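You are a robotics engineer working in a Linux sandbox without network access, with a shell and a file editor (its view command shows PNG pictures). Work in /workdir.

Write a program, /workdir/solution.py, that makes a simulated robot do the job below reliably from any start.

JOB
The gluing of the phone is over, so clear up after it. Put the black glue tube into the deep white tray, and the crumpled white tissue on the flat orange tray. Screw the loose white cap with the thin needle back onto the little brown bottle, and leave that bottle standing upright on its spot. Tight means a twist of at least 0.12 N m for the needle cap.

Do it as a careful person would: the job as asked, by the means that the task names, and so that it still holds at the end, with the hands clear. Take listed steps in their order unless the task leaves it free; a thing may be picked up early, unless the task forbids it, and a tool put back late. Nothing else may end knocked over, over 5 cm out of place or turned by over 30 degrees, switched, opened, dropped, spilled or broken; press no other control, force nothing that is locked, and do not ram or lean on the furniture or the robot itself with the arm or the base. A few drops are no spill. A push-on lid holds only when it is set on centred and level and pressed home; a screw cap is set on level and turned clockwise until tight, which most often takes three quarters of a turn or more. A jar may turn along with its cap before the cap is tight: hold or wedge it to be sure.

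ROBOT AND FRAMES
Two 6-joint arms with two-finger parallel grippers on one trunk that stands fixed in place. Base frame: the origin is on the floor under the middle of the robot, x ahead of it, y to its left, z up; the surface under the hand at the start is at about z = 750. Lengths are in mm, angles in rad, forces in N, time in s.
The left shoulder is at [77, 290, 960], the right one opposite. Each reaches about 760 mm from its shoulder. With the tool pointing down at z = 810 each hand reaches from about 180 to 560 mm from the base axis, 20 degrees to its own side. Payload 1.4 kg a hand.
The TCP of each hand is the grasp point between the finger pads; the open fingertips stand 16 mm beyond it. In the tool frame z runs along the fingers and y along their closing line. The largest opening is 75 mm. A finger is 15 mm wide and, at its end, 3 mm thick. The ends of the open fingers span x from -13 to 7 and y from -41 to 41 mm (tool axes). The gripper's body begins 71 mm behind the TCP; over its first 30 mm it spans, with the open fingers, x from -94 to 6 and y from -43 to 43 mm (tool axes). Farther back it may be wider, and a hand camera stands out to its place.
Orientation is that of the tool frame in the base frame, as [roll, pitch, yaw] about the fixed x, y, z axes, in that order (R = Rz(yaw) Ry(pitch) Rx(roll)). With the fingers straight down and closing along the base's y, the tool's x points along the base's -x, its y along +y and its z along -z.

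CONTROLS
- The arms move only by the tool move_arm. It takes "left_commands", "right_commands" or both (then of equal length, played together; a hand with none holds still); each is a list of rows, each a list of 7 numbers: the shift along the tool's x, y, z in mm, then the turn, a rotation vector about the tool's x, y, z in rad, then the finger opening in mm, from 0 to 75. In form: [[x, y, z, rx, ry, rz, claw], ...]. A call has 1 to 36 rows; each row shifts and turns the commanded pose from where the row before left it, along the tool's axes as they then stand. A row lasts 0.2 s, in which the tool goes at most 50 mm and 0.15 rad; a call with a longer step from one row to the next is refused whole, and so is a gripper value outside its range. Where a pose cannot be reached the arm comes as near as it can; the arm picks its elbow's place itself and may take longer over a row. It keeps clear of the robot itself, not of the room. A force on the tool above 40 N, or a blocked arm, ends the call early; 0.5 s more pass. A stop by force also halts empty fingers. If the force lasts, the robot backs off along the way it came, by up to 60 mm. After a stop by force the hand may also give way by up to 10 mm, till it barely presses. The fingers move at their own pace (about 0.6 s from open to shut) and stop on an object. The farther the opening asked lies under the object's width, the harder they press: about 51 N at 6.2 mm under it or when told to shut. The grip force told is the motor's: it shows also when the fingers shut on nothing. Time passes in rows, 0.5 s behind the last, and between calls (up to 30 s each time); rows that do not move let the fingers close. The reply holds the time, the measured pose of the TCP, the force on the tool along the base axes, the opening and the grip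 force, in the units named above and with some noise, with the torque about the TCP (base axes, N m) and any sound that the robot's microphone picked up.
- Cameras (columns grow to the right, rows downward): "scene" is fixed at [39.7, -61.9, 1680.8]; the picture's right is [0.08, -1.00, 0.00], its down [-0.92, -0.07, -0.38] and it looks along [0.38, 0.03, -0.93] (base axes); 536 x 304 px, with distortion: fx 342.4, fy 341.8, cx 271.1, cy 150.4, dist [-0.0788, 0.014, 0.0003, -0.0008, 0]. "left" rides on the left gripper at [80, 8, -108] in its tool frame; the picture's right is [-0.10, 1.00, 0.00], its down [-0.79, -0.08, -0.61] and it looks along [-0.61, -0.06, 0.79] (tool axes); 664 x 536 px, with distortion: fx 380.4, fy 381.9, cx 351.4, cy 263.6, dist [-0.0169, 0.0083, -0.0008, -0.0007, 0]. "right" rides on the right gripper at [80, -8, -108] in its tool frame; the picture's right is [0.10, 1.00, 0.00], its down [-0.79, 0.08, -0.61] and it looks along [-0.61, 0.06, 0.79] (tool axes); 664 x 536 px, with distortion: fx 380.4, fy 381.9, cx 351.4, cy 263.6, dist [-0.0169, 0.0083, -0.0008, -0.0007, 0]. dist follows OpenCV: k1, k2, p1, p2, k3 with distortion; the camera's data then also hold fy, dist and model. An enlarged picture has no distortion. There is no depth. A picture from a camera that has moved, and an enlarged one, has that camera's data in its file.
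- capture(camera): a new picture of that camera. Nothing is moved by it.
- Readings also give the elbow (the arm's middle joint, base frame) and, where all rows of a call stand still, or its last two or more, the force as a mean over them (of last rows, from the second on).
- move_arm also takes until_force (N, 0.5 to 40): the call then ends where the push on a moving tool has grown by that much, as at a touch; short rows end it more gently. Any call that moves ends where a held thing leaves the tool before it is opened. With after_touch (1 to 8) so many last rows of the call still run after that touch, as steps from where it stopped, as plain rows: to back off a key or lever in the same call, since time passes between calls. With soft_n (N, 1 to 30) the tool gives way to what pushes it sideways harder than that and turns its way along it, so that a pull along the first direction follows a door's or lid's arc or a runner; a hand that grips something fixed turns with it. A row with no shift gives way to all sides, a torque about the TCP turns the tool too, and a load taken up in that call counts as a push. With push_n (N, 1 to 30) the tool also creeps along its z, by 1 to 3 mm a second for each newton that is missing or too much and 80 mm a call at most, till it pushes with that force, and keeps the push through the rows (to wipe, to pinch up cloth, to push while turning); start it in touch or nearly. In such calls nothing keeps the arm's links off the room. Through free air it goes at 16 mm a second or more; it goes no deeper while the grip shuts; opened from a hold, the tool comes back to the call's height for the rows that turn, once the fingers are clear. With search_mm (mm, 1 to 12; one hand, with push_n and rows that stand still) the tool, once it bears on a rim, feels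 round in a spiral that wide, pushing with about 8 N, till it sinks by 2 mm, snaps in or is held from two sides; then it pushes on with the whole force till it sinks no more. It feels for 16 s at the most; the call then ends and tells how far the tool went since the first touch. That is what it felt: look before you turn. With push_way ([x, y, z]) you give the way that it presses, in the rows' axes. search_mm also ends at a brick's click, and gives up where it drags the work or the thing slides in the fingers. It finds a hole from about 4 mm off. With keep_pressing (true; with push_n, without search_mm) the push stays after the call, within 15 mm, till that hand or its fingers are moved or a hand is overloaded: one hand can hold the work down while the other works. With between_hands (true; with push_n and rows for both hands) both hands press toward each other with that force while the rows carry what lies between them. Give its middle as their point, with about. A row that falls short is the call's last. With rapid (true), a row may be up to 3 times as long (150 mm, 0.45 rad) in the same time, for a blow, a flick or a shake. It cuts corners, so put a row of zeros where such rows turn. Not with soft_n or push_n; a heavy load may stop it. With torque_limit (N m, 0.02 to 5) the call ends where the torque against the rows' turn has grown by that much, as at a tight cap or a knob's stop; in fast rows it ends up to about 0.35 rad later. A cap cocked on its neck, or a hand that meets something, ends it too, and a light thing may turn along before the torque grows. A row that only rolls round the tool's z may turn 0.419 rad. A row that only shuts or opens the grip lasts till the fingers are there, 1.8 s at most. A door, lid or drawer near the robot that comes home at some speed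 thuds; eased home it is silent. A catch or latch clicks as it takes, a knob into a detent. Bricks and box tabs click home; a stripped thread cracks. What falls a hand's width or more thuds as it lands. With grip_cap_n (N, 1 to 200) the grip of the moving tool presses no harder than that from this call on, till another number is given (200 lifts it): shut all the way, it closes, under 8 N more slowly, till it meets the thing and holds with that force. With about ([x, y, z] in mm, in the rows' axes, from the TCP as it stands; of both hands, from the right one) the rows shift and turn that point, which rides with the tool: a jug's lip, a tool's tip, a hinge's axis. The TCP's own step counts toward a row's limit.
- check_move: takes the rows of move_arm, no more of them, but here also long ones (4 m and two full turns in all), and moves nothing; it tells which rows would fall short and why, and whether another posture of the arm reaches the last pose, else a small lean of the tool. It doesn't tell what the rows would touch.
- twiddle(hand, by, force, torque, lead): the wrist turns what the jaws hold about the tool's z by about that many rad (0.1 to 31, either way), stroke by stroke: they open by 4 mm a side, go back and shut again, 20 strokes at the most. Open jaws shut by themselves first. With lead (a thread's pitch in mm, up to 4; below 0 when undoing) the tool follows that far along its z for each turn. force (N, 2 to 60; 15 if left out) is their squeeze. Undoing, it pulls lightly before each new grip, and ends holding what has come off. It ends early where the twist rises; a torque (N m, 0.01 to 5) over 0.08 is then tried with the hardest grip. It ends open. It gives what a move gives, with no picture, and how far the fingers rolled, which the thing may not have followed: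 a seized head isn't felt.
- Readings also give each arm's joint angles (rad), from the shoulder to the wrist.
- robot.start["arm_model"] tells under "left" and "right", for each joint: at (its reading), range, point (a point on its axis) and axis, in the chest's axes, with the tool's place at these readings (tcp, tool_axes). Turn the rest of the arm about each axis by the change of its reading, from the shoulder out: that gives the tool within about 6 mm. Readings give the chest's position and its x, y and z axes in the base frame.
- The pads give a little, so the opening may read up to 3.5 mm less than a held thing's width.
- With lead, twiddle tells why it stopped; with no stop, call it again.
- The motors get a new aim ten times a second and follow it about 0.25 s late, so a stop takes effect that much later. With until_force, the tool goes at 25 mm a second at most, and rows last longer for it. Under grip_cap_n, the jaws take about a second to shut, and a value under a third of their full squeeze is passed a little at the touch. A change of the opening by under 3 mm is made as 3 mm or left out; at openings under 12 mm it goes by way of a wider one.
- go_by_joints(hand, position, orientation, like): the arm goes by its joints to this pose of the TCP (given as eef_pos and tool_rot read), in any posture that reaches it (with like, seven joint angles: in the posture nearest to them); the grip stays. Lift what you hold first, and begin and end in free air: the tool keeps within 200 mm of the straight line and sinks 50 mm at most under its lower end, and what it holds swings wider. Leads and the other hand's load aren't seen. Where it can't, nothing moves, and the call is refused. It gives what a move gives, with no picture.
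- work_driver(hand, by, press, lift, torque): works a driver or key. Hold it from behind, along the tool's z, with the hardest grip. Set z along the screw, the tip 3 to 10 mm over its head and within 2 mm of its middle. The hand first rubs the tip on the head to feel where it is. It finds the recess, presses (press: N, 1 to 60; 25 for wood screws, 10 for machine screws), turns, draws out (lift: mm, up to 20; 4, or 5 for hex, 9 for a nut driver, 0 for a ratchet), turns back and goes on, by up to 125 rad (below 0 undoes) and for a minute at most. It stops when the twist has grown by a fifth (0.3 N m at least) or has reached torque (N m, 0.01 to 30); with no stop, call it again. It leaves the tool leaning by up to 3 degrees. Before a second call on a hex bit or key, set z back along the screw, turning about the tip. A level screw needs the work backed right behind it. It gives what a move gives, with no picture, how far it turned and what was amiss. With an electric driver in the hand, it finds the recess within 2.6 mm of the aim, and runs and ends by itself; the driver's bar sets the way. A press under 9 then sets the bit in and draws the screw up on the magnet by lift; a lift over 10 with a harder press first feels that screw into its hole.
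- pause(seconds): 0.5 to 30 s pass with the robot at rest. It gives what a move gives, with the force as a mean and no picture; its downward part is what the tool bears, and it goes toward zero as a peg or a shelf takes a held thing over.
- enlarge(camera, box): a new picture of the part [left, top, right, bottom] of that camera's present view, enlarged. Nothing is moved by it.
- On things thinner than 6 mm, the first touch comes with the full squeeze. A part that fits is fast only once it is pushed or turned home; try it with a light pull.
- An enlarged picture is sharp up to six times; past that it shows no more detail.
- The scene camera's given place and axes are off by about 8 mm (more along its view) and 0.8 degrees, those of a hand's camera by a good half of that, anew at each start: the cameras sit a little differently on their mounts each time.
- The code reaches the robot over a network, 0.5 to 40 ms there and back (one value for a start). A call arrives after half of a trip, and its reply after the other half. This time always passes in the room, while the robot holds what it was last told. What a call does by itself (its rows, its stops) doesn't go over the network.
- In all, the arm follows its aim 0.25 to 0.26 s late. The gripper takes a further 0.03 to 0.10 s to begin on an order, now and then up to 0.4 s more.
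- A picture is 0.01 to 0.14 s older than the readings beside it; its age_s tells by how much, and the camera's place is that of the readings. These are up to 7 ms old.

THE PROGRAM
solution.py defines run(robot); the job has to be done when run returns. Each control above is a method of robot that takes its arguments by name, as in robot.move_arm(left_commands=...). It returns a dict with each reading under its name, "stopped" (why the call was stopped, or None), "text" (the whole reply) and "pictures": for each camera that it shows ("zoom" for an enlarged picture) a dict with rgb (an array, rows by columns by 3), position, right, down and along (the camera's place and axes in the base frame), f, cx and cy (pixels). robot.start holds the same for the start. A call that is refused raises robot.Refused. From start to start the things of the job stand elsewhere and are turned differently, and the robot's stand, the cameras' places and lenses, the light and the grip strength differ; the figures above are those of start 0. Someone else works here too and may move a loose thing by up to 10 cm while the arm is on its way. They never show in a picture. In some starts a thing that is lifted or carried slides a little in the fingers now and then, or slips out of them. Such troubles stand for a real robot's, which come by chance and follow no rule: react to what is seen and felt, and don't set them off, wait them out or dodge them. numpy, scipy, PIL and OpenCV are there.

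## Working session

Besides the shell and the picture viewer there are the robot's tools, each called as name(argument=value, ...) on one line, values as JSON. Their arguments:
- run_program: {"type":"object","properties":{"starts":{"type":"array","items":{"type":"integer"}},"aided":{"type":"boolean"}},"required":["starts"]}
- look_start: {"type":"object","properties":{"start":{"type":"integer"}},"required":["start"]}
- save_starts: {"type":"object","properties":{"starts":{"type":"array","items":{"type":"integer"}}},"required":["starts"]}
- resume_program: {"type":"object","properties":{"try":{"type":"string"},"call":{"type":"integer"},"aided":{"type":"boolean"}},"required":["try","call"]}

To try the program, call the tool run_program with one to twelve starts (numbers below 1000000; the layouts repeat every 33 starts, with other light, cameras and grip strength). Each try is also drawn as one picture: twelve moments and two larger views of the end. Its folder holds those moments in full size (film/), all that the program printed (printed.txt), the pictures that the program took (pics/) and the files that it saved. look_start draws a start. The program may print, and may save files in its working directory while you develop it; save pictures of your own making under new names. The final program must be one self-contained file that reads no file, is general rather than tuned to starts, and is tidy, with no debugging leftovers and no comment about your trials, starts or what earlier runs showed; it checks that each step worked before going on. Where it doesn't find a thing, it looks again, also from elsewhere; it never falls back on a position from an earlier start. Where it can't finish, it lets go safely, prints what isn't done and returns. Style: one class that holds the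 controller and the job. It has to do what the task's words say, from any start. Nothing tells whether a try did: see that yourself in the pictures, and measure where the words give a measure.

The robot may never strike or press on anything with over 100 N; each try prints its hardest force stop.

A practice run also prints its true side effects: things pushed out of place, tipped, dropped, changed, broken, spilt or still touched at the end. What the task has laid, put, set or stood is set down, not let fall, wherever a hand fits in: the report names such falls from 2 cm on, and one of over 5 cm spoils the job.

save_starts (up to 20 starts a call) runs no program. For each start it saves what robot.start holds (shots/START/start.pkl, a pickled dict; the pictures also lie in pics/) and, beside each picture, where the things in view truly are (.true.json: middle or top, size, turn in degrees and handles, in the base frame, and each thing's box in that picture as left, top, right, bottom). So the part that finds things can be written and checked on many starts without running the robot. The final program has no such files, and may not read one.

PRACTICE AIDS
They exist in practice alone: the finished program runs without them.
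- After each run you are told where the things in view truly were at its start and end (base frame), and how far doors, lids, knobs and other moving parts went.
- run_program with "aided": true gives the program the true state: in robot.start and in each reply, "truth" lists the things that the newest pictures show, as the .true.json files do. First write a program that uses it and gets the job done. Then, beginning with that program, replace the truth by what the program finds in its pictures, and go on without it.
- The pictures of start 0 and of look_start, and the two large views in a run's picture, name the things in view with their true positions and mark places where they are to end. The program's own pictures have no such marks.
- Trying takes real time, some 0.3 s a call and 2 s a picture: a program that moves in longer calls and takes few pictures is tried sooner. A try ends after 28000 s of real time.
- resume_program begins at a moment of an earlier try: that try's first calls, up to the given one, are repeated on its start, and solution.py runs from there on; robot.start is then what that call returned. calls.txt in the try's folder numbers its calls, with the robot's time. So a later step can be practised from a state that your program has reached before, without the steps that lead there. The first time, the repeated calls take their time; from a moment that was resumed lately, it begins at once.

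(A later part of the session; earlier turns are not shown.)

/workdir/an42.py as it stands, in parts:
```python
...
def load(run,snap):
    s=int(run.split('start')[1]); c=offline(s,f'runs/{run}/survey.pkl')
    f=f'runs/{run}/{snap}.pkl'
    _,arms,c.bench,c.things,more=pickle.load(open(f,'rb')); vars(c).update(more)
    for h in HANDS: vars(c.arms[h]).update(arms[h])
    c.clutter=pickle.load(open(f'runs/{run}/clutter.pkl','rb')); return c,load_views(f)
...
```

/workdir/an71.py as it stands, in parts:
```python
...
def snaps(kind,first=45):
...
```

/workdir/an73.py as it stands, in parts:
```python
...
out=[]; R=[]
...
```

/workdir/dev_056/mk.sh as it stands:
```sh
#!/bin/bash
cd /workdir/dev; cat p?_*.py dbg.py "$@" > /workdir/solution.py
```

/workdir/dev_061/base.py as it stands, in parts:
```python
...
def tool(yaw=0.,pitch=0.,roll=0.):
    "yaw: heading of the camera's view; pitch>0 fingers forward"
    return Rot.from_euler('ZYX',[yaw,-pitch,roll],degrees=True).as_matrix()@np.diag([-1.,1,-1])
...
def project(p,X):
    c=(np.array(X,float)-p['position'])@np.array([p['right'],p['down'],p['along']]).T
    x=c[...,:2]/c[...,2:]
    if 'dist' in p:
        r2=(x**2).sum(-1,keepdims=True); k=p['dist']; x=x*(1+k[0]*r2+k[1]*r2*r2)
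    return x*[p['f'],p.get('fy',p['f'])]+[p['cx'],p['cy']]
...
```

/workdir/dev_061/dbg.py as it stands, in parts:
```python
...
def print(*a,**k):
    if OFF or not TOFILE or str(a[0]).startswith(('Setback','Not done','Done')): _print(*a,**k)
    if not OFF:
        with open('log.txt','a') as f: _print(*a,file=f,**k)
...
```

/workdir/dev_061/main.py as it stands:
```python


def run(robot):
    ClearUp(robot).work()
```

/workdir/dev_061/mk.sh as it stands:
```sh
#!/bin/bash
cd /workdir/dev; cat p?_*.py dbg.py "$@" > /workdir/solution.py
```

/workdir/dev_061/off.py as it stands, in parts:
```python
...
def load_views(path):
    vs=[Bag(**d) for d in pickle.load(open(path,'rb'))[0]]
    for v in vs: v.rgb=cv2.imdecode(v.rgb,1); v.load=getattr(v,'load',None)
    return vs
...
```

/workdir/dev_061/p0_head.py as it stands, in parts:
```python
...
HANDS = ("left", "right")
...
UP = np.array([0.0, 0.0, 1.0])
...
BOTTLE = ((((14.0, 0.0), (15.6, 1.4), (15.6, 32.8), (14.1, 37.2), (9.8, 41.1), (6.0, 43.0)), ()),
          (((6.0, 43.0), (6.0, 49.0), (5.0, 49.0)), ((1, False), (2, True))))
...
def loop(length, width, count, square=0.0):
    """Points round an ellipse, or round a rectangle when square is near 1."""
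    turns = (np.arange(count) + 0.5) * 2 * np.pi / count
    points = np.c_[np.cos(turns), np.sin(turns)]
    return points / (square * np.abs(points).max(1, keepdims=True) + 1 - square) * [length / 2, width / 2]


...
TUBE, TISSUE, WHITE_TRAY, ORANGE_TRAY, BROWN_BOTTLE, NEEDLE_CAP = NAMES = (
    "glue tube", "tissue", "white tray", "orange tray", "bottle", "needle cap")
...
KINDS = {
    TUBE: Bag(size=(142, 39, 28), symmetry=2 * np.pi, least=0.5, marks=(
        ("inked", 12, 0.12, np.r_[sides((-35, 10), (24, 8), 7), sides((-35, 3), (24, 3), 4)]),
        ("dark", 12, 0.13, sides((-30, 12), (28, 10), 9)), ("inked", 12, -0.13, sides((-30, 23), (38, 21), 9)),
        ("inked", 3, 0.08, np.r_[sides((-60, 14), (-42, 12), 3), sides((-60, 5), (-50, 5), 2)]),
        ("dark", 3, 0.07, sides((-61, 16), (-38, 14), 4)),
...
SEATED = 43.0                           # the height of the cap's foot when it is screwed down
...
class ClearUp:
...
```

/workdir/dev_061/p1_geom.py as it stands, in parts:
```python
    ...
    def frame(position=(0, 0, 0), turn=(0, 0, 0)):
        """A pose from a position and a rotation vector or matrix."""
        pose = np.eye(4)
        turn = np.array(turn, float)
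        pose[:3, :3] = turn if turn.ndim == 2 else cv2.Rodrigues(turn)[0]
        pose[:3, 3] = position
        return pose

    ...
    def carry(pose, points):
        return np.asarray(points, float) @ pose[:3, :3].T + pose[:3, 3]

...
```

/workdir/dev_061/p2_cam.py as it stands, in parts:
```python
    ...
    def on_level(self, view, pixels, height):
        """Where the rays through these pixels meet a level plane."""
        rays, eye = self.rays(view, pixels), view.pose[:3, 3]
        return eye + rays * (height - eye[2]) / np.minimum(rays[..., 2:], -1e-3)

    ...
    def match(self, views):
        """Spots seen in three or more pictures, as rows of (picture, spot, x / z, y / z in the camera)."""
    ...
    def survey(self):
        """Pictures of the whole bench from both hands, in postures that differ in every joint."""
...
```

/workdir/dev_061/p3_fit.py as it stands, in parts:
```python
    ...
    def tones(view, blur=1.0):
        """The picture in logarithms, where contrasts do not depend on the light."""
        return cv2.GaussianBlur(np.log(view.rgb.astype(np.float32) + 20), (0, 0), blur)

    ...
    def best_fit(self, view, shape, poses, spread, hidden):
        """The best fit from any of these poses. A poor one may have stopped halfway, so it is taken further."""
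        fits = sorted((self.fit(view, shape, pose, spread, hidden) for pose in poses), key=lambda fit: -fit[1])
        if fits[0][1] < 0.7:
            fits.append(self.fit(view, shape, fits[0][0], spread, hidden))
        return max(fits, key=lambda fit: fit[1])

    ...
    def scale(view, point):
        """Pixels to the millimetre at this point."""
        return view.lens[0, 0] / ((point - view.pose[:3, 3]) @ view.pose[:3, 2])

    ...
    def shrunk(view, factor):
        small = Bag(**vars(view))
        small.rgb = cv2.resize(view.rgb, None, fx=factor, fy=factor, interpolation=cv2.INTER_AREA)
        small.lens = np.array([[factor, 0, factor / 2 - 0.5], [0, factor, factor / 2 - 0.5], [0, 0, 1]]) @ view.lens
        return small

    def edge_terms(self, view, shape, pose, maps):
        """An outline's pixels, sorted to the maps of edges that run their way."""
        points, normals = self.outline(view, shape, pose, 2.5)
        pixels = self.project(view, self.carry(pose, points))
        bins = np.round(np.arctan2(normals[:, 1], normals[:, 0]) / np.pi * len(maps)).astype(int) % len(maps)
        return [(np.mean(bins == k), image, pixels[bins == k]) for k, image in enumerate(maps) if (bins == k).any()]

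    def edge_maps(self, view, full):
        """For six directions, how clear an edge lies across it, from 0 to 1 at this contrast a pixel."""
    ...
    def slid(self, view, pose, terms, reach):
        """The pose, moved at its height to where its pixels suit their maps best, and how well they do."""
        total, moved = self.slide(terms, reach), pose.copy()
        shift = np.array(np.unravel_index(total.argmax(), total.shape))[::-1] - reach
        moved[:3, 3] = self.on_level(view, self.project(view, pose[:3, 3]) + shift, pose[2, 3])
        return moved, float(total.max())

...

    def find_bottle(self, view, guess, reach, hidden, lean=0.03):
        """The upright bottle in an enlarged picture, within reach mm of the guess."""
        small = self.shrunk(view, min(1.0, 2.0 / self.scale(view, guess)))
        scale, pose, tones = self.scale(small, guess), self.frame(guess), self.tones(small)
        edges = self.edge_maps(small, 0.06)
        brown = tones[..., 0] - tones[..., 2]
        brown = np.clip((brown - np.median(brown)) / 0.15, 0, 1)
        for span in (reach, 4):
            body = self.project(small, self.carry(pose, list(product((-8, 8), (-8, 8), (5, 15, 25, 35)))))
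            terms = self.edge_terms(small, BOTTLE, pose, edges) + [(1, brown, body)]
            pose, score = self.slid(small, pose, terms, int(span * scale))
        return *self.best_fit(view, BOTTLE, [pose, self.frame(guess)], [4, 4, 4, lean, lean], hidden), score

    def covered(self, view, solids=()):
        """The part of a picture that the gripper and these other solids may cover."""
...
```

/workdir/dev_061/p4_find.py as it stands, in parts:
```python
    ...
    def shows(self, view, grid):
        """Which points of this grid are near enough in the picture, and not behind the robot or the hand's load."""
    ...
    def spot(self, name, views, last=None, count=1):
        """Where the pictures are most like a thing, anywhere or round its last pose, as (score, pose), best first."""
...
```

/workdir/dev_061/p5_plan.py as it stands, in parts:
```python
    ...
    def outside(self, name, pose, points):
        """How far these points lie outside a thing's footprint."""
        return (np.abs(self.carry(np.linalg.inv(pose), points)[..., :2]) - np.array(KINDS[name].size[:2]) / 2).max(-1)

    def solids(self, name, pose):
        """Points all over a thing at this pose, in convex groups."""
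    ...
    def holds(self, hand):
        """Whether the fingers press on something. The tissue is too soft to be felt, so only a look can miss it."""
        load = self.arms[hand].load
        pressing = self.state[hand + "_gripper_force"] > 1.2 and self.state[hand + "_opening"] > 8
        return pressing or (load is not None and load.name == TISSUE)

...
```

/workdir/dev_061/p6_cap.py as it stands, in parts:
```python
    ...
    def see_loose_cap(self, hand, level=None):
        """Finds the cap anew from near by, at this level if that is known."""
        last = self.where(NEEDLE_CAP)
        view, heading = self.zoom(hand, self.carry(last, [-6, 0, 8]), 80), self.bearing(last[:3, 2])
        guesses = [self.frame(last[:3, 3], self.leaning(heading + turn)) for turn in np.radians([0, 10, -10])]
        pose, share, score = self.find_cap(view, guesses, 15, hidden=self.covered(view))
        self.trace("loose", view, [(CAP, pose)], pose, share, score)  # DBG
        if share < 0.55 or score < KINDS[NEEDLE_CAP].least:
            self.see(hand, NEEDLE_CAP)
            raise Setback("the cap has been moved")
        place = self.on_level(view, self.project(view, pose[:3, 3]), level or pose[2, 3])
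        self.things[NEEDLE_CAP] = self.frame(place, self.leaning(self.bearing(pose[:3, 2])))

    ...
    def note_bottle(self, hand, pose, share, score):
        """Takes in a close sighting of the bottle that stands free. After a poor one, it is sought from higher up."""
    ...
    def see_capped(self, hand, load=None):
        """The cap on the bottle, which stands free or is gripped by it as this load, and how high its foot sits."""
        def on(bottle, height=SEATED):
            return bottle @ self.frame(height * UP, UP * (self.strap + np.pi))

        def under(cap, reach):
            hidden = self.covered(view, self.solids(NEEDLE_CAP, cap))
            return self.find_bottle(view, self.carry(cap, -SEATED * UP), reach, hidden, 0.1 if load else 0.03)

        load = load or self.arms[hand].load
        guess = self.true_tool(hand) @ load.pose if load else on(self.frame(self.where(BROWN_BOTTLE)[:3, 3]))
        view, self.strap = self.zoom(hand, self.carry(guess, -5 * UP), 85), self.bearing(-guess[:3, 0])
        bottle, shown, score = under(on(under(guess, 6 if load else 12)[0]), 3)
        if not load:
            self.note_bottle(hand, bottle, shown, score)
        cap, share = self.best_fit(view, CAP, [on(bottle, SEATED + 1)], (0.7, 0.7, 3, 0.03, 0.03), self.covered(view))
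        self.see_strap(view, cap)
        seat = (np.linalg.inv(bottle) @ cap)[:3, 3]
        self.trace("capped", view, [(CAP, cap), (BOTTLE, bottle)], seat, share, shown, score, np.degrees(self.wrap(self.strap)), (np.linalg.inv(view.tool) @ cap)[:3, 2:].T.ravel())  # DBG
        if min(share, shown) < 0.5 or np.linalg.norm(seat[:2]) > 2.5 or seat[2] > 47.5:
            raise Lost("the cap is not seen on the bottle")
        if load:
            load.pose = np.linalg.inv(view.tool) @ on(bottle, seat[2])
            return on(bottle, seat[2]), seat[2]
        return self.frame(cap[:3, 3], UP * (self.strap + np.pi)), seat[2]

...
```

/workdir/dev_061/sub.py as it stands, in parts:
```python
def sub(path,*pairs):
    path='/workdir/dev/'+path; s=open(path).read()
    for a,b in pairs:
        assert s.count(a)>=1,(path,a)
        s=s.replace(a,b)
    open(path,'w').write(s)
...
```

View /tmp/m1.png

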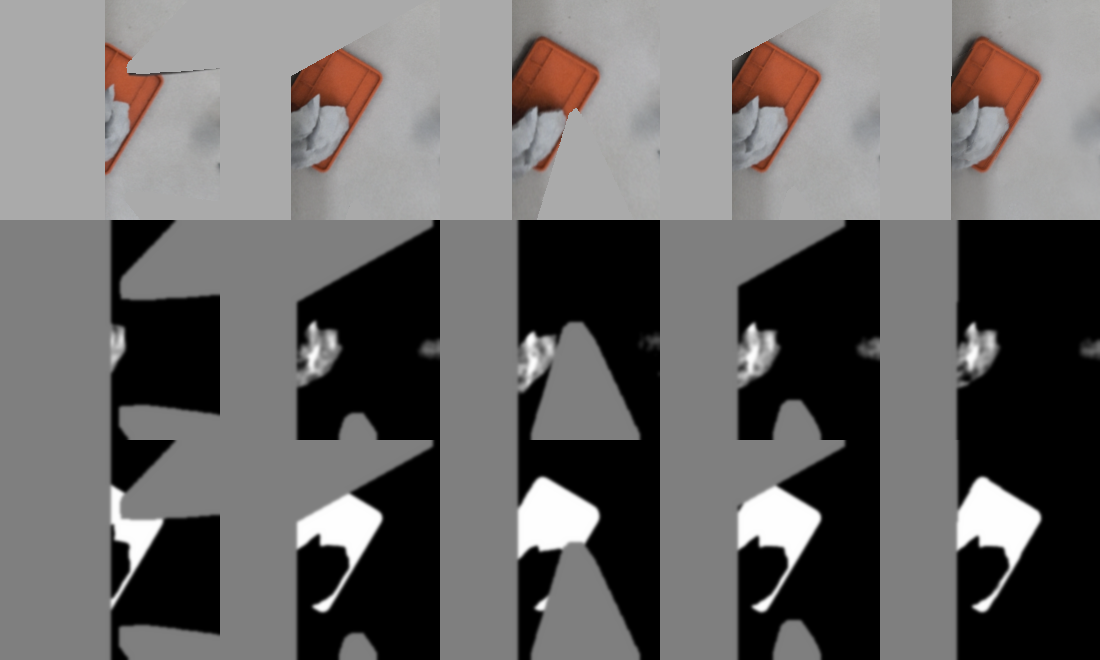

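```bash
cd /workdir && grep -h " held " runs/060_start214/log.txt | head -4; cat runs/05[0-9]*/log.txt runs/060*/log.txt | grep " held " | awk '{print $NF, $(NF-1)}' | sort -n | head -8;  cat runs/05[0-9]*/log.txt runs/060*/log.txt | grep -c " held "; sed -n 105,165p dev/p6_cap.py; grep -n "def find(self, name" -A6 dev/p*.py; cat > an77.py <<'E'
exec(open('/workdir/dev/off.py').read())
OFF=True
# tissue score on the orange tray, empty or not, in the looks of earlier runs
res=[]
for d in sorted(glob.glob('runs/0[56]*/survey.pkl'))[:60]:
    run=os.path.dirname(d)
    if not os.path.exists(run+'/start.pkl'): continue
    c=ClearUp(Bag(start=pickle.load(open(run+'/start.pkl','rb'))))
    for f in sorted(glob.glob(run+'/look*.pkl')):
        _,arms,c.bench,c.things,*_=pickle.load(open(f,'rb'))
        for h in HANDS: vars(c.arms[h]).update(arms[h])
        if ORANGE_TRAY not in c.things or TISSUE not in c.things: continue
        v=load_views(f)[0]; tray=c.things[ORANGE_TRAY]
        if c.shows(v,c.carry(tray,np.c_[loop(100,60,20),np.full(20,9)])[None]).mean()<.3: continue
        on=c.outside(ORANGE_TRAY,tray,c.things[TISSUE][:3,3])<0 and not (v.load and v.load.name==TISSUE)
        fs=c.spot(TISSUE,[v],tray,4)
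        ins=[s for s,p in fs if c.outside(ORANGE_TRAY,tray,p[:3,3])<0]
        res.append((on,max(ins+[-1]),run,f[-10:]))
for on in (False,True):
    a=sorted([r for r in res if r[0]==on],key=lambda r:r[1]); print(on,len(a)); print([(round(r[1],2),r[2][5:],r[3][4:6]) for r in (a[:8] if on else a[-8:])])
E
time python3 an77.py
```

```text
267.3 5 held [-0.04 -0.06 -1.   -5.23  0.26 23.2 ] 0.49 1.89
303.0 10 held [-0.08 -0.   -1.    2.05  0.25 19.91] 0.77 2.48
307.4 11 held [-0.09  0.   -1.    1.96  0.27 20.15] 0.76 2.5
308.8 13 held [-0.1  -0.   -1.    2.17  0.26 19.91] 0.79 2.45
one measured
one measured
one measured
one measured
one measured
1.24 0.51
1.36 0.82
1.38 0.87
151

    def see_held_cap(self, hand, view, tilts):
        """Where the cap sits in the fingers, in which it may have slid or tipped."""
        load = self.arms[hand].load
        guesses = [view.tool @ self.frame([0, 0, 11], [0, tilt, 0]) @ self.frame([0, 0, -11]) @ load.pose
                   for tilt in np.radians(tilts)]
        fits = [self.find_cap(view, guesses, reach, (3, 1.5, 5, 0.03, 0.1), self.covered(view)) for reach in (2, 8)]
        pose, share, _ = max(fits, key=lambda fit: fit[1])
        self.trace("held", view, [(CAP, pose)], (np.linalg.inv(view.tool) @ pose)[:3, 2:].T.ravel(), share, _)  # DBG
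        if share < 0.5 or not self.holds(hand):
            raise BadHold("the cap is not seen to sit well in the fingers")
        load.pose = np.linalg.inv(view.tool) @ pose
        if -load.pose[2, 2] < np.cos(ASLANT):
            raise BadHold("the cap sits aslant in the fingers")
        return pose

    def note_bottle(self, hand, pose, share, score):
        """Takes in a close sighting of the bottle that stands free. After a poor one, it is sought from higher up."""
        if share < 0.55 or score < 0.8:
            here = self.true_tool(hand)
            self.line(hand, self.raised(hand, here, max(self.bench + 130 - here[2, 3], 0)), pace=0.5, rest=1)
            self.see(hand, BROWN_BOTTLE)
            raise Setback("the bottle has been moved")
        self.things[BROWN_BOTTLE] = self.frame(pose[:3, 3])

    def set_cap_on(self, hand):
        load = self.arms[hand].load
        self.see_held_cap(hand, self.zoom(hand, self.carry(self.true_tool(hand), [0, 0, 6]), 70), range(-20, 21, 4))
        neck = self.where(BROWN_BOTTLE)[:3, 3] + 49 * UP
        run = self.arc(hand, load.pose, neck)
        if len(run) < 3:
            raise BadHold(f"the {hand} hand does not reach the bottle")
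        turn = self.bearing((run[1] @ load.pose)[:3, 0])
        self.strap = turn + np.pi

        def aim(gap):
            return self.frame(neck + shifts[0] + gap * UP, UP * turn) @ np.linalg.inv(load.pose)

        # The picture tells least about the way along its view, so that is where the neck is sought after a miss.
        shifts = list(np.outer([0, 0, -1.1, 1.1, -2, 2], np.cross(run[1][:3, 1], UP)))
        self.travel(hand, self.raised(hand, aim(0), 38), pace=0.7)
        for gap in (18, 8, *[2.5] * 22):
            cap = self.true_tool(hand) @ load.pose
            view = self.zoom(hand, (self.carry(cap, 15 * UP) + neck - 25 * UP) / 2, 80 + (cap[2, 3] - neck[2]) / 2)
            cap = self.see_held_cap(hand, view, (0, 4, -4, 8, -8))
            hidden = self.covered(view, self.solids(NEEDLE_CAP, cap))
            bottle, share, score = self.find_bottle(view, self.where(BROWN_BOTTLE)[:3, 3], 12, hidden)
            self.trace("bottle", view, [(BOTTLE, bottle)], bottle[:3, 3], share, score)  # DBG
            self.note_bottle(hand, bottle, share, score)
            neck = self.carry(bottle, 49 * UP)
            aside, over = np.linalg.norm((cap[:3, 3] - neck - shifts[0])[:2]), cap[2, 3] - neck[2]
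            self.trace("over", cap[:3, 3] - neck, np.degrees(np.arccos(cap[2, 2])))  # DBG
            if over < -1.6 and aside < 4:
                break
            if over < 0.8:
                self.inch(hand, self.shifted(self.true_tool(hand), 4 * UP))
                shifts = shifts[1:] + shifts[:1] if aside < 1 else shifts
            if 0.8 < over < 4.5 and aside < 0.9 and cap[2, 2] > 0.999:
                self.inch(hand, aim(-5))
            else:
                self.settle(hand, aim(gap), 0.5)
dev/p4_find.py:127:    def find(self, name, views, last=None):
dev/p4_find.py-128-        score, pose = self.spot_cap(views, last) if name == NEEDLE_CAP else self.spot(name, views, last)[0]
dev/p4_find.py-129-        if last is not None and pose is not None: self.trace("see", name, score, pose, last)  # DBG
dev/p4_find.py-130-        return pose if score > KINDS[name].least else None
dev/p4_find.py-131-
dev/p4_find.py-132-    def take_stock(self, views):
dev/p4_find.py-133-        """Finds the things of the job in the pictures of a survey, and marks all else on the bench as clutter."""
False 121
[(0.32, '054_start137', '33'), (0.36, '054_start55', '32'), (0.38, '060_start214', '08'), (0.39, '054_start136', '16'), (0.39, '054_start123', '12'), (0.4, '054_start136', '12'), (0.4, '054_start136', '14'), (0.42, '054_start136', '13')]
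True 107
[(-1, '054_start137', '25'), (-1, '054_start137', '26'), (-1, '054_start137', '27'), (-1, '054_start137', '28'), (-1, '054_start137', '29'), (-1, '054_start55', '33'), (-1, '054_start55', '34'), (-1, '054_start55', '35')]
real	0m41.353s
user	0m37.777s
sys	0m1.451s
```

```bash
cd /workdir && sed -i 's/res.append((on,/res.append((2 if v.load else on,/; s/for on in (False,True):/for on in (False,True):/; s/a\[:8\] if on else/a[:30] if on else/' an77.py && python3 an77.py; cat runs/05[0-9]*/log.txt runs/060*/log.txt | grep -E "^[0-9.]+ [0-9]+ held " | awk '{print $(NF-1)}' | sort -n | head -12 | tr '\n' ' '; grep -A3 -E "^[0-9.]+ [0-9]+ held " runs/04[5-9]*/log.txt runs/05[0-9]*/log.txt runs/060*/log.txt -h | python3 -c "
import sys,re
import numpy as np
sh=None; out=[]
for l in sys.stdin:
    if ' held ' in l and re.match(r'[\d.]+ \d+ held',l): sh=float(l.split()[-2])
    elif ' over ' in l:
        x=[float(a) for a in re.findall(r'-?[\d.]+',l)]; out.append((x[3],sh))
a=np.array(out); m=a[:,0]<0.8; print(m.sum(),np.sort(a[m,1])[:10],np.sort(a[m,0]).round(1))"
```

```text
False 75
[(-1, '060_start218', '06'), (-1, '060_start218', '07'), (-1, '060_start218', '14'), (-1, '060_start218', '15'), (0.16, '060_start218', '12'), (0.26, '060_start218', '05'), (0.31, '054_start36', '01'), (0.32, '054_start55', '47')]
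True 101
[(-1, '054_start137', '25'), (-1, '054_start137', '26'), (-1, '054_start137', '27'), (-1, '054_start137', '28'), (-1, '054_start137', '29'), (-1, '054_start55', '33'), (-1, '054_start55', '34'), (-1, '054_start55', '35'), (-1, '054_start55', '36'), (-1, '054_start55', '37'), (-1, '054_start55', '41'), (-1, '054_start55', '42'), (-1, '054_start55', '43'), (-1, '054_start55', '44'), (-1, '054_start55', '45'), (-1, '060_start214', '36'), (0.32, '060_start214', '16'), (0.41, '054_start137', '17'), (0.41, '060_start214', '38'), (0.44, '054_start137', '16'), (0.48, '060_start218', '38'), (0.49, '054_start55', '50'), (0.5, '054_start55', '49'), (0.51, '054_start137', '20'), (0.54, '054_start123', '18'), (0.54, '054_start123', '17'), (0.56, '060_start214', '18'), (0.56, '060_start214', '19'), (0.57, '060_start214', '43'), (0.57, '056_start6', '33')]
0.4 0.49 0.51 0.59 0.63 0.63 0.63 0.64 0.64 0.65 0.65 0.65 60 [0.63 0.64 0.67 0.67 0.67 0.67 0.68 0.68 0.69 0.7 ] [-3.3 -3.  -3.  -3.  -3.  -3.  -3.  -2.9 -2.9 -2.9 -2.9 -2.9 -2.9 -2.9
 -2.9 -2.8 -2.8 -2.8 -2.8 -2.8 -2.8 -2.8 -2.7 -2.6 -2.  -1.7 -0.7 -0.6
 -0.4 -0.4 -0.3 -0.2 -0.2 -0.2 -0.2 -0.2 -0.2 -0.2 -0.1 -0.1 -0.1 -0.1
 -0.1 -0.1 -0.1 -0.   0.   0.   0.   0.   0.   0.   0.1  0.1  0.1  0.1
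  0.1  0.2  0.2  0.4]
```

```bash
cd /workdir && cat > /tmp/e.py <<'E'
exec(open('/workdir/dev/sub.py').read())
sub('p3_fit.py',('''        scale, pose, tones = self.scale(small, guess), self.frame(guess), self.tones(small)
        edges = self.edge_maps(small, 0.06)
''','''        scale, starts, tones = self.scale(small, guess), [self.frame(guess)], self.tones(small)
        shown = cv2.resize(1 - hidden.astype(np.float32), small.rgb.shape[1::-1], interpolation=cv2.INTER_AREA)
        edges = [image * cv2.erode(shown, np.ones((5, 5))) for image in self.edge_maps(small, 0.06)]
'''),('''        for span in (reach, 4):
            body = self.project(small, self.carry(pose, list(product((-8, 8), (-8, 8), (5, 15, 25, 35)))))
            terms = self.edge_terms(small, BOTTLE, pose, edges) + [(1, brown, body)]
            pose, score = self.slid(small, pose, terms, int(span * scale))
        return *self.best_fit(view, BOTTLE, [pose, self.frame(guess)], [4, 4, 4, lean, lean], hidden), score
''','''        for weight in (0.25, 1):
            pose = starts[0]
            for span in (reach, 4):
                body = self.project(small, self.carry(pose, list(product((-8, 8), (-8, 8), (5, 15, 25, 35)))))
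                terms = self.edge_terms(small, BOTTLE, pose, edges) + [(weight, brown, body)]
                pose, score = self.slid(small, pose, terms, int(span * scale))
            starts.append(pose)
        return *self.best_fit(view, BOTTLE, starts, [4, 4, 4, lean, lean], hidden), score
'''))
sub('p6_cap.py',('if share < 0.55 or score < 0.8:','if share < 0.55 or score < 0.45:'),
('''            self.note_bottle(hand, bottle, share, score)
            neck = self.carry(bottle, 49 * UP)
''','''            # A cap that is down on the neck would take the bottle along on a search, so a poor sighting is passed over.
            if share >= 0.55 or cap[2, 3] > neck[2] + 0.8:
                self.note_bottle(hand, bottle, share, score * (cap[2, 3] > neck[2] + 0.8 or np.inf))
                neck = self.carry(bottle, 49 * UP)
'''))
E
echo; sed -n 1,30p dev/sub.py
```

```text
def sub(path,*pairs):
    path='/workdir/dev/'+path; s=open(path).read()
    for a,b in pairs:
        assert s.count(a)>=1,(path,a)
        s=s.replace(a,b)
    open(path,'w').write(s)
def cut(path,start,end,new):
    path='/workdir/dev/'+path; s=open(path).read(); a=s.index(start); b=s.index(end,a) if end else len(s)
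    open(path,'w').write(s[:a]+new+s[b:])
```

```bash
cd /workdir && python3 - <<'E'
s=open('/tmp/e.py').read(); open('/tmp/e1.py','w').write(s[:s.index("sub('p6_cap.py'")])
E
python3 /tmp/e1.py && cat > an78.py <<'E'
exec(open('an71.py').read().split("def fb")[0])
rng=np.random.default_rng(0); out=[]
for kind in ('loose','held'):
  for run,n,c,v,rest in snaps(kind,45):
    if BROWN_BOTTLE not in c.things: continue
    g=c.on_level(v,np.array([332,200.]),c.bench); b=c.things[BROWN_BOTTLE][:3,3]
    if np.linalg.norm(g-b)<45: continue
    p,share,score=c.find_bottle(v,g,12,c.covered(v)); out.append((share,score))
a=np.array(out); print(len(a),np.percentile(a,[50,90,99,100],axis=0)); print(a[a[:,0].argsort()[-8:]])
E
python3 an78.py
```

```text
274 [[0.26 0.31]
 [0.36 0.43]
 [0.48 0.52]
 [0.59 0.75]]
[[0.4  0.4 ]
 [0.43 0.52]
 [0.43 0.5 ]
 [0.46 0.21]
 [0.46 0.42]
 [0.55 0.28]
 [0.55 0.18]
 [0.59 0.24]]
```

```bash
cd /workdir && grep -n "score" dev/p6_cap.py dev/p7*.py; cat > /tmp/e.py <<'E'
exec(open('/workdir/dev/sub.py').read())
sub('p3_fit.py',('''        return *self.best_fit(view, BOTTLE, starts, [4, 4, 4, lean, lean], hidden), score
''','''        pose, share = self.best_fit(view, BOTTLE, starts, [4, 4, 4, lean, lean], hidden)
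        return pose, share * (score > 0.45)
'''),('''"""The upright bottle in an enlarged picture, within reach mm of the guess."""''','''"""The upright bottle in an enlarged picture, within reach mm of the guess, and how much of it fits."""'''))
sub('p6_cap.py',('def note_bottle(self, hand, pose, share, score):','def note_bottle(self, hand, pose, share):'),
('if share < 0.55 or score < 0.8:','if share < WELL_SEEN:'),
('bottle, share, score = self.find_bottle','bottle, share = self.find_bottle'),
('bottle[:3, 3], share, score)  # DBG','bottle[:3, 3], share, 0)  # DBG'),
('''            self.note_bottle(hand, bottle, share, score)
            neck = self.carry(bottle, 49 * UP)
''','''            # A cap that is down on the neck would take the bottle along on a search, so there the last sighting holds.
            if share >= WELL_SEEN or cap[2, 3] > neck[2] + 0.8:
                self.note_bottle(hand, bottle, share)
                neck = self.carry(bottle, 49 * UP)
'''),('bottle, shown, score = under','bottle, shown = under'),('self.note_bottle(hand, bottle, shown, score)','self.note_bottle(hand, bottle, shown)'),
('if share < 0.55 or score < KINDS[NEEDLE_CAP].least','if share < WELL_SEEN or score < KINDS[NEEDLE_CAP].least'))
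sub('p4_find.py',('''        return pose if score > KINDS[name].least else None
''','''        if name == TISSUE and len(views) > 1 and ORANGE_TRAY in self.things:
            # Bunched up or half under the slab it scores less, but nothing else is white on the orange tray.
            score += 0.12 * (self.outside(ORANGE_TRAY, self.things[ORANGE_TRAY], pose[:3, 3]) < 0)
        return pose if score > KINDS[name].least else None
'''))
E
python3 /tmp/e.py; grep -n "^ASLANT" dev/p*.py; grep -n "score" dev/p6_cap.py
```

```text
dev/p6_cap.py:28:        pose, share, score = self.find_cap(view, guesses, 15, hidden=self.covered(view))
dev/p6_cap.py:29:        self.trace("loose", view, [(CAP, pose)], pose, share, score)  # DBG
dev/p6_cap.py:30:        if share < 0.55 or score < KINDS[NEEDLE_CAP].least:
dev/p6_cap.py:121:    def note_bottle(self, hand, pose, share, score):
dev/p6_cap.py:123:        if share < 0.55 or score < 0.8:
dev/p6_cap.py:151:            bottle, share, score = self.find_bottle(view, self.where(BROWN_BOTTLE)[:3, 3], 12, hidden)
dev/p6_cap.py:152:            self.trace("bottle", view, [(BOTTLE, bottle)], bottle[:3, 3], share, score)  # DBG
dev/p6_cap.py:153:            self.note_bottle(hand, bottle, share, score)
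dev/p6_cap.py:199:        scores = self.sample(cv2.copyMakeBorder(strap * ~self.covered(small), 1, 1, 1, 1, cv2.BORDER_CONSTANT),
dev/p6_cap.py:201:        self.trace("strap", scores[0], scores.max(), np.degrees(self.wrap(ways[scores.argmax()] - self.strap)))  # DBG
dev/p6_cap.py:202:        if scores.max() > scores[0] + 0.3:
dev/p6_cap.py:203:            self.strap = ways[scores.argmax()]
dev/p6_cap.py:217:        bottle, shown, score = under(on(under(guess, 6 if load else 12)[0]), 3)
dev/p6_cap.py:219:            self.note_bottle(hand, bottle, shown, score)
dev/p6_cap.py:223:        self.trace("capped", view, [(CAP, cap), (BOTTLE, bottle)], seat, share, shown, score, np.degrees(self.wrap(self.strap)), (np.linalg.inv(view.tool) @ cap)[:3, 2:].T.ravel())  # DBG
dev/p0_head.py:104:ASLANT = 0.42                           # a cap that leans more than this in the fingers, in rad, is poorly seen
28:        pose, share, score = self.find_cap(view, guesses, 15, hidden=self.covered(view))
29:        self.trace("loose", view, [(CAP, pose)], pose, share, score)  # DBG
30:        if share < WELL_SEEN or score < KINDS[NEEDLE_CAP].least:
201:        scores = self.sample(cv2.copyMakeBorder(strap * ~self.covered(small), 1, 1, 1, 1, cv2.BORDER_CONSTANT),
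203:        self.trace("strap", scores[0], scores.max(), np.degrees(self.wrap(ways[scores.argmax()] - self.strap)))  # DBG
204:        if scores.max() > scores[0] + 0.3:
205:            self.strap = ways[scores.argmax()]
225:        self.trace("capped", view, [(CAP, cap), (BOTTLE, bottle)], seat, share, shown, score, np.degrees(self.wrap(self.strap)), (np.linalg.inv(view.tool) @ cap)[:3, 2:].T.ravel())  # DBG
```

```bash
cd /workdir && cat > /tmp/e.py <<'E'
exec(open('/workdir/dev/sub.py').read())
sub('p3_fit.py',('def find_bottle(self, view, guess, reach, hidden, lean=0.03):','def find_bottle(self, view, guess, reach, hidden, gripped=False):'),
('''        pose, share = self.best_fit(view, BOTTLE, starts, [4, 4, 4, lean, lean], hidden)
        return pose, share * (score > 0.45)
''','''        pose, share = self.best_fit(view, BOTTLE, starts, [4, 4, 4] + [0.1 if gripped else 0.03] * 2, hidden)
        return pose, share * (gripped or score > 0.45)
'''),('np.median(brown))','np.median(brown[brown < brown.min() + 0.9]))'))
sub('p6_cap.py',('reach, hidden, 0.1 if load else 0.03)','reach, hidden, bool(load))'),('seat, share, shown, score,','seat, share, shown, 0,'))
sub('p0_head.py',('ASLANT = 0.42 ','''WELL_SEEN = 0.55                        # the share of a thing's outline that has to lie on edges in a close picture
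ASLANT = 0.42 '''))
E
python3 /tmp/e.py; sed -n 179,200p dev/p3_fit.py; python3 an73.py; cat > /tmp/t.py <<'E'
exec(open('an71.py').read().split("def fb")[0])
rng=np.random.default_rng(0); out=[]
for run,n,c,v,rest in snaps('bottle',45):
    x=np.array(re.findall(r'-?[\d.]+',rest),float)
    load=c.arms[v.hand].load; ref=x[:3]
    cap=v.tool@load.pose if load else c.frame(ref+SEATED*UP,UP*(c.strap+np.pi))
    p,share=c.find_bottle(v,ref+rng.normal(0,[3,3,2]),12,c.covered(v,c.solids(NEEDLE_CAP,cap)))
    t=c.tones(c.shrunk(v,.4)); b=t[...,0]-t[...,2]
    out.append((share,x[3],np.linalg.norm(p[:3,3]-ref),b.min(),np.median(b),b.max()))
a=np.array(out); print(len(a)); print(np.percentile(a,[0,1,10,50,90,99,100],axis=0)); print(a[a[:,0].argsort()[:5]])
E
python3 /tmp/t.py
```

```text
    def find_bottle(self, view, guess, reach, hidden, gripped=False):
        """The upright bottle in an enlarged picture, within reach mm of the guess, and how much of it fits."""
        small = self.shrunk(view, min(1.0, 2.0 / self.scale(view, guess)))
        scale, starts, tones = self.scale(small, guess), [self.frame(guess)], self.tones(small)
        shown = cv2.resize(1 - hidden.astype(np.float32), small.rgb.shape[1::-1], interpolation=cv2.INTER_AREA)
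        edges = [image * cv2.erode(shown, np.ones((5, 5))) for image in self.edge_maps(small, 0.06)]
        brown = tones[..., 0] - tones[..., 2]
        brown = np.clip((brown - np.median(brown[brown < brown.min() + 0.9])) / 0.15, 0, 1)
        for weight in (0.25, 1):
            pose = starts[0]
            for span in (reach, 4):
                body = self.project(small, self.carry(pose, list(product((-8, 8), (-8, 8), (5, 15, 25, 35)))))
                terms = self.edge_terms(small, BOTTLE, pose, edges) + [(weight, brown, body)]
                pose, score = self.slid(small, pose, terms, int(span * scale))
            starts.append(pose)
        pose, share = self.best_fit(view, BOTTLE, starts, [4, 4, 4] + [0.1 if gripped else 0.03] * 2, hidden)
        return pose, share * (gripped or score > 0.45)

    def covered(self, view, solids=()):
        """The part of a picture that the gripper and these other solids may cover."""
        mask, half = np.zeros(view.rgb.shape[:2], np.uint8), view.opening / 2
        parts = [[(x, side * (half + y), z) for z, back, wide in ((16.5, -4, 4), (-45, -85, 26), (-66, -95, 26))
free 126 share old dz aside bshare bscore
[[ 0.76  0.75 -0.34  0.01  0.93  0.  ]
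 [ 0.77  0.76 -0.31  0.02  0.93  0.  ]
 [ 0.78  0.78 -0.25  0.02  0.94  0.  ]
 [ 0.79  0.8  -0.05  0.07  0.95  0.  ]
 [ 0.84  0.84  0.    0.21  1.    0.  ]
 [ 0.88  0.88  0.03  0.36  1.    0.  ]
 [ 0.91  0.91  0.66  0.52  1.    0.  ]]
   ('054_start55', 36) [0.86 0.85 0.66 0.26 1.   0.  ]
   ('060_start214', 54) [ 0.8   0.79 -0.34  0.35  0.96  0.  ]
   ('045_start5', 36) [ 0.85  0.85 -0.33  0.32  1.    0.  ]
   ('054_start26', 32) [ 0.85  0.86 -0.27  0.17  1.    0.  ]
shut 62 share old dz aside bshare bscore
[[ 0.68  0.37 -1.09  0.02  0.9   0.  ]
 [ 0.69  0.39 -0.97  0.03  0.91  0.  ]
 [ 0.7   0.62 -0.9   0.03  0.91  0.  ]
 [ 0.78  0.78 -0.52  0.04  0.93  0.  ]
 [ 0.86  0.86  0.    0.09  1.    0.  ]
 [ 0.93  0.94  0.09  0.16  1.    0.  ]
 [ 0.99  0.98  0.42  0.75  1.    0.  ]]
   ('047_start1', 29) [ 0.96  0.95 -1.09  0.19  1.    0.  ]
   ('047_start9', 39) [ 0.92  0.41 -0.9   0.1   0.99  0.  ]
   ('054_start123', 27) [ 0.91  0.93 -0.9   0.03  1.    0.  ]
   ('054_start136', 39) [ 0.89  0.87 -0.85  0.06  0.97  0.  ]
hang 115 share old dz aside bshare bscore
[[ 0.68  0.66 -0.08  0.02  0.99  0.  ]
 [ 0.73  0.67 -0.08  0.02  0.99  0.  ]
 [ 0.73  0.73 -0.06  0.03  1.    0.  ]
 [ 0.77  0.76 -0.03  0.04  1.    0.  ]
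 [ 0.86  0.86  0.01  0.11  1.    0.  ]
 [ 0.93  0.93  0.05  0.25  1.    0.  ]
 [ 0.99  0.99  0.25  0.75  1.    0.  ]]
   ('060_start216', 29) [0.73 0.68 0.25 0.57 1.   0.  ]
   ('056_start10', 44) [0.85 0.85 0.14 0.09 1.   0.  ]
   ('047_start55', 47) [0.68 0.67 0.13 0.75 1.   0.  ]
   ('047_start30', 61) [0.82 0.77 0.11 0.07 1.   0.  ]
416
[[ 0.    0.17  0.   -0.24 -0.06  0.17]
 [ 0.83  0.65  0.   -0.22 -0.06  0.18]
 [ 0.9   0.85  0.01 -0.16 -0.    0.25]
 [ 0.98  0.97  0.01 -0.08  0.07  0.35]
 [ 1.    1.    0.11 -0.01  0.14  1.38]
 [ 1.    1.    1.01  0.12  0.29  1.54]
 [ 1.    1.    6.53  0.12  0.29  1.55]]
[[ 0.    0.17  5.35 -0.08  0.07  0.32]
 [ 0.    0.17  6.53 -0.16 -0.01  1.34]
 [ 0.74  0.77  0.13 -0.05  0.13  0.35]
 [ 0.82  0.83  0.05 -0.1   0.05  1.33]
 [ 0.83  0.83  0.   -0.04  0.12  0.37]]
```

```bash
cd /workdir && python3 - <<'E'
exec(open('/workdir/dev/sub.py').read())
sub('p3_fit.py',('''        brown = np.clip((brown - np.median(brown[brown < brown.min() + 0.9])) / 0.15, 0, 1)
''','''        brown = np.clip((brown - np.median(brown[brown < 0.8])) / 0.15, 0, 1)       # against all that is not orange
'''))
E
bash dev/mk.sh main.py; python3 -c "import ast;ast.parse(open('solution.py').read())"
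```

```text
(no output)
```

run_program(starts=[227,221,226], aided=true)

```text
start 227: the program ran to its end; ended at 369 s after 259 calls; force stops 0; side effects: none; picture: runs/063_start227/film.png
truly, at the start (base frame, mm): black glue tube middle [321.0, 116.0, 760.0], turned -154.0 degrees; white tray top [521.0, 33.0, 753.0], turned 90.0 degrees; crumpled tissue middle [262.0, 240.0, 758.0]; silicone parts tray middle [232.0, -111.0, 755.0], turned 119.0 degrees; needle bottle middle [344.0, -130.0, 774.0], turned -25.0 degrees; lid middle [538.0, -173.0, 860.0], turned -90.0 degrees; alcohol pad tin middle [455.0, -255.0, 757.0], turned 90.0 degrees; cap of the black glue tube middle [270.0, 146.0, 766.0], turned -154.0 degrees; needle cap middle [345.0, -63.0, 763.0], turned 93.0 degrees; alcohol bottle middle [538.0, -173.0, 806.0], turned -90.0 degrees; lid middle [552.0, -114.0, 831.0], turned -90.0 degrees; cleaning sponge middle [450.0, -350.0, 761.0]; big plastic cup middle [550.0, -239.0, 785.0], turned 90.0 degrees; flux bottle middle [552.0, -114.0, 791.0], turned -90.0 degrees; small plastic cup middle [548.0, -300.0, 770.0], turned 90.0 degrees; lid middle [340.0, 320.0, 782.0], turned 90.0 degrees
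truly, at the end (base frame, mm): black glue tube middle [517.0, 41.0, 764.0], turned -42.0 degrees; white tray top [519.0, 33.0, 753.0], turned 90.0 degrees; crumpled tissue middle [231.0, -111.0, 766.0]; silicone parts tray middle [232.0, -111.0, 755.0], turned 119.0 degrees; needle bottle middle [342.0, -131.0, 774.0], turned 67.0 degrees; lid middle [340.0, 380.0, 782.0], turned 90.0 degrees; lid middle [340.0, 440.0, 782.0], turned 90.0 degrees; lid middle [340.0, 320.0, 782.0], turned 90.0 degrees; solder mask jar middle [340.0, 380.0, 767.0], turned 90.0 degrees; tip cleaner jar middle [340.0, 440.0, 767.0], turned 90.0 degrees; solder paste jar middle [340.0, 320.0, 767.0], turned 90.0 degrees; bench power supply middle [487.0, 368.0, 803.0], turned 90.0 degrees; cleaning sponge middle [450.0, -350.0, 761.0]; toothbrush middle [445.0, -490.0, 758.0], turned 94.0 degrees; power supply plug middle [455.0, 225.0, 783.0], turned 90.0 degrees; power supply mains cord middle [481.0, 270.0, 763.0]
truly, parts that move: fan switch slides from 0 (shut) to 6 (open) mm: 0 at the start, 0 to 0 on the way, 0 at the end
Done.

start 221: the program ran to its end; ended at 432 s after 319 calls; force stops 0; side effects: none; picture: runs/063_start221/film.png
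truly, at the start (base frame, mm): black glue tube middle [592.0, 137.0, 760.0], turned 161.0 degrees; white tray top [675.0, -62.0, 753.0], turned 45.0 degrees; crumpled tissue middle [638.0, 267.0, 758.0]; silicone parts tray middle [339.0, 95.0, 755.0], turned -44.0 degrees; needle bottle middle [424.0, -33.0, 774.0], turned -175.0 degrees; alcohol pad tin middle [424.0, -219.0, 757.0], turned 45.0 degrees; cleaning sponge middle [353.0, -283.0, 761.0]; lid middle [541.0, -220.0, 860.0], turned -135.0 degrees; needle cap middle [482.0, -6.0, 763.0], turned 48.0 degrees; alcohol bottle middle [541.0, -220.0, 806.0], turned -135.0 degrees; big plastic cup middle [503.0, -275.0, 785.0], turned 45.0 degrees; small plastic cup middle [458.0, -317.0, 770.0], turned 45.0 degrees; lid middle [593.0, -188.0, 831.0], turned -135.0 degrees; spare battery middle [399.0, -357.0, 752.0], turned 49.0 degrees; flux bottle middle [593.0, -188.0, 791.0], turned -135.0 degrees; toothbrush middle [251.0, -378.0, 758.0], turned 49.0 degrees
truly, at the end (base frame, mm): black glue tube middle [664.0, -75.0, 764.0], turned -97.0 degrees; white tray top [674.0, -60.0, 753.0], turned 45.0 degrees; crumpled tissue middle [340.0, 83.0, 766.0]; silicone parts tray middle [339.0, 95.0, 755.0], turned -44.0 degrees; needle bottle middle [425.0, -32.0, 774.0], turned -17.0 degrees; toothbrush middle [251.0, -378.0, 758.0], turned 49.0 degrees; spare battery middle [307.0, -442.0, 752.0], turned 40.0 degrees; heating plate middle [170.0, -594.0, 790.0], turned 45.0 degrees; heat dial middle [242.0, -624.0, 777.0], turned to 0.0 degrees (shut 0.0, open 180.0); cleaning sponge middle [353.0, -283.0, 761.0]; spare battery middle [399.0, -357.0, 752.0], turned 49.0 degrees; small plastic cup middle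 [458.0, -317.0, 770.0], turned 45.0 degrees; alcohol pad tin middle [424.0, -219.0, 757.0], turned 45.0 degrees; job sheet middle [457.0, -585.0, 752.0], its own corners [[452.0, -672.0, 750.0], [539.0, -614.0, 752.0], [462.0, -497.0, 752.0], [375.0, -555.0, 752.0]], 100% lying open; big plastic cup middle [503.0, -275.0, 785.0], turned 45.0 degrees; lid middle [541.0, -220.0, 860.0], turned -135.0 degrees
truly, parts that move: heat dial turns from 0 (shut) to 180 (open) degrees: 0 at the start, 0 to 0 on the way, 0 at the end; holder jaw slides from 0 (shut) to 35 (open) mm: -0 at the start, -0 to -0 on the way, -0 at the end; fan switch slides from 0 (shut) to 6 (open) mm: 0 at the start, 0 to 0 on the way, 0 at the end
Setback: the cap sits aslant in the fingers
Setback: the right arm fell short
Done.

start 226: the program ran to its end; ended at 366 s after 240 calls; force stops 0; side effects: none; picture: runs/063_start226/film.png
truly, at the start (base frame, mm): black glue tube middle [321.0, 166.0, 760.0], turned -154.0 degrees; white tray top [521.0, 83.0, 753.0], turned 90.0 degrees; crumpled tissue middle [262.0, 290.0, 758.0]; silicone parts tray middle [233.0, -65.0, 755.0], turned -177.0 degrees; needle bottle middle [377.0, -233.0, 774.0], turned -51.0 degrees; cap of the black glue tube middle [270.0, 196.0, 766.0], turned -154.0 degrees; lid middle [538.0, -123.0, 860.0], turned -90.0 degrees; needle cap middle [345.0, -13.0, 763.0], turned 93.0 degrees; power supply plug middle [455.0, 275.0, 783.0], turned 90.0 degrees; alcohol pad tin middle [455.0, -205.0, 757.0], turned 90.0 degrees; lid middle [552.0, -64.0, 831.0], turned -90.0 degrees; alcohol bottle middle [538.0, -123.0, 806.0], turned -90.0 degrees; lid middle [340.0, 370.0, 782.0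], turned 90.0 degrees; cleaning sponge middle [450.0, -300.0, 761.0]; white tray middle [521.0, 83.0, 766.0], turned 90.0 degrees; solder paste jar middle [340.0, 370.0, 767.0], turned 90.0 degrees
truly, at the end (base frame, mm): black glue tube middle [522.0, 92.0, 764.0], turned -33.0 degrees; white tray top [521.0, 83.0, 753.0], turned 90.0 degrees; crumpled tissue middle [196.0, -1.0, 766.0]; silicone parts tray middle [198.0, 4.0, 755.0], turned 180.0 degrees; needle bottle middle [376.0, -231.0, 774.0], turned 57.0 degrees; lid middle [340.0, 430.0, 782.0], turned 90.0 degrees; lid middle [340.0, 370.0, 782.0], turned 90.0 degrees; lid middle [340.0, 490.0, 782.0], turned 90.0 degrees; solder mask jar middle [340.0, 430.0, 767.0], turned 90.0 degrees; solder paste jar middle [340.0, 370.0, 767.0], turned 90.0 degrees; tip cleaner jar middle [340.0, 490.0, 767.0], turned 90.0 degrees; needle cap middle [384.0, -213.0, 798.0], turned -80.0 degrees; toothbrush middle [445.0, -440.0, 758.0], turned 94.0 degrees; cleaning sponge middle [450.0, -300.0, 761.0]; bench power supply middle [487.0, 418.0, 803.0], turned 90.0 degrees; power supply plug middle [455.0, 275.0, 783.0], turned 90.0 degrees
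truly, parts that move: focus knob turns from -150 (shut) to 150 (open) degrees: -0.8 at the start, -0.8 to -0.8 on the way, -0.8 at the end; holder jaw slides from 0 (shut) to 35 (open) mm: -0 at the start, -0 to -0 on the way, -0 at the end; fan switch slides from 0 (shut) to 6 (open) mm: 0 at the start, 0 to 0 on the way, 0 at the end; fan rotor turns from 0 (shut) to 360 (open) degrees: 0 at the start, 0 to 0 on the way, 0 at the end
Setback: the orange tray has been moved
Done.
```

```bash
cd /workdir && grep -n -B14 -A10 "fell short" runs/063_start221/log.txt | cut -c1-200
```

```text
87-379.1 strap 0.17509787 0.3659674 105.0
88-379.1 30 capped [-0.06 -0.03 43.22] 0.83 1.0 0 43.69 [-0.01 -0.01 -1.    0.24  0.49 16.47]
89-384.6 grip (382,-104,180|h-51 p89 r-0) 30.2 40.7 [-1.3, 2.9, 0.3]
90-387.2 twist 0.14500000000000002 [0.06, -0.23, 0.2] [-0.23, 0.03, -0.09]
91-     needle bottle [380.0, -122.0, 949.0] -38.0 4 [923.0, 975.0]
92-     needle cap [394.0, -109.0, 973.0] -109.0 4 [947.0, 999.0]
93-391.1 strap 0.15091482 0.30333483 5.0
94-391.1 31 capped [-0.03  0.   43.07] 0.82 1.0 0 44.25 [-0.01 -0.01 -1.    0.23  0.47 16.51]
95-397.0 grip (374,-106,172|h-52 p89 r0) 29.9 41.0 [-3.9, 4.3, 2.1]
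96-401.1 twist 0.27 [-0.01, -0.16, 0.32] [-0.11, 0.06, -0.22]
97-     needle bottle [371.0, -124.0, 936.0] -30.0 3 [910.0, 961.0]
98-     needle cap [388.0, -112.0, 959.0] -115.0 3 [933.0, 985.0]
99-413.9 strap 0.13951148 0.38216949 115.0
100-413.9 32 capped [-0.05 -0.02 43.18] 0.85 0.99 0 44.89 [-0.01 -0.   -1.    0.21  0.45 16.54]
101:Setback: the right arm fell short
102-416.9 strap 0.15353908 0.28466234 5.0
103-416.9 33 capped [-0.08  0.02 43.13] 0.82 1.0 0 40.58 [-0.01 -0.   -1.    0.34  0.47 16.35]
104-422.5 touch (430,-25,59|h67 p-0 r-0) 17.3 60.5 [-0.8, 0.5, 0.6]
105-426.3 strap 0.6493959 0.9654825 5.0
106-426.3 34 capped [-0.16 -0.37 43.89] 0.85 1.0 0 45.01 [-0.02 -0.03 -1.    2.36  1.56 67.2 ]
107-Done.
```

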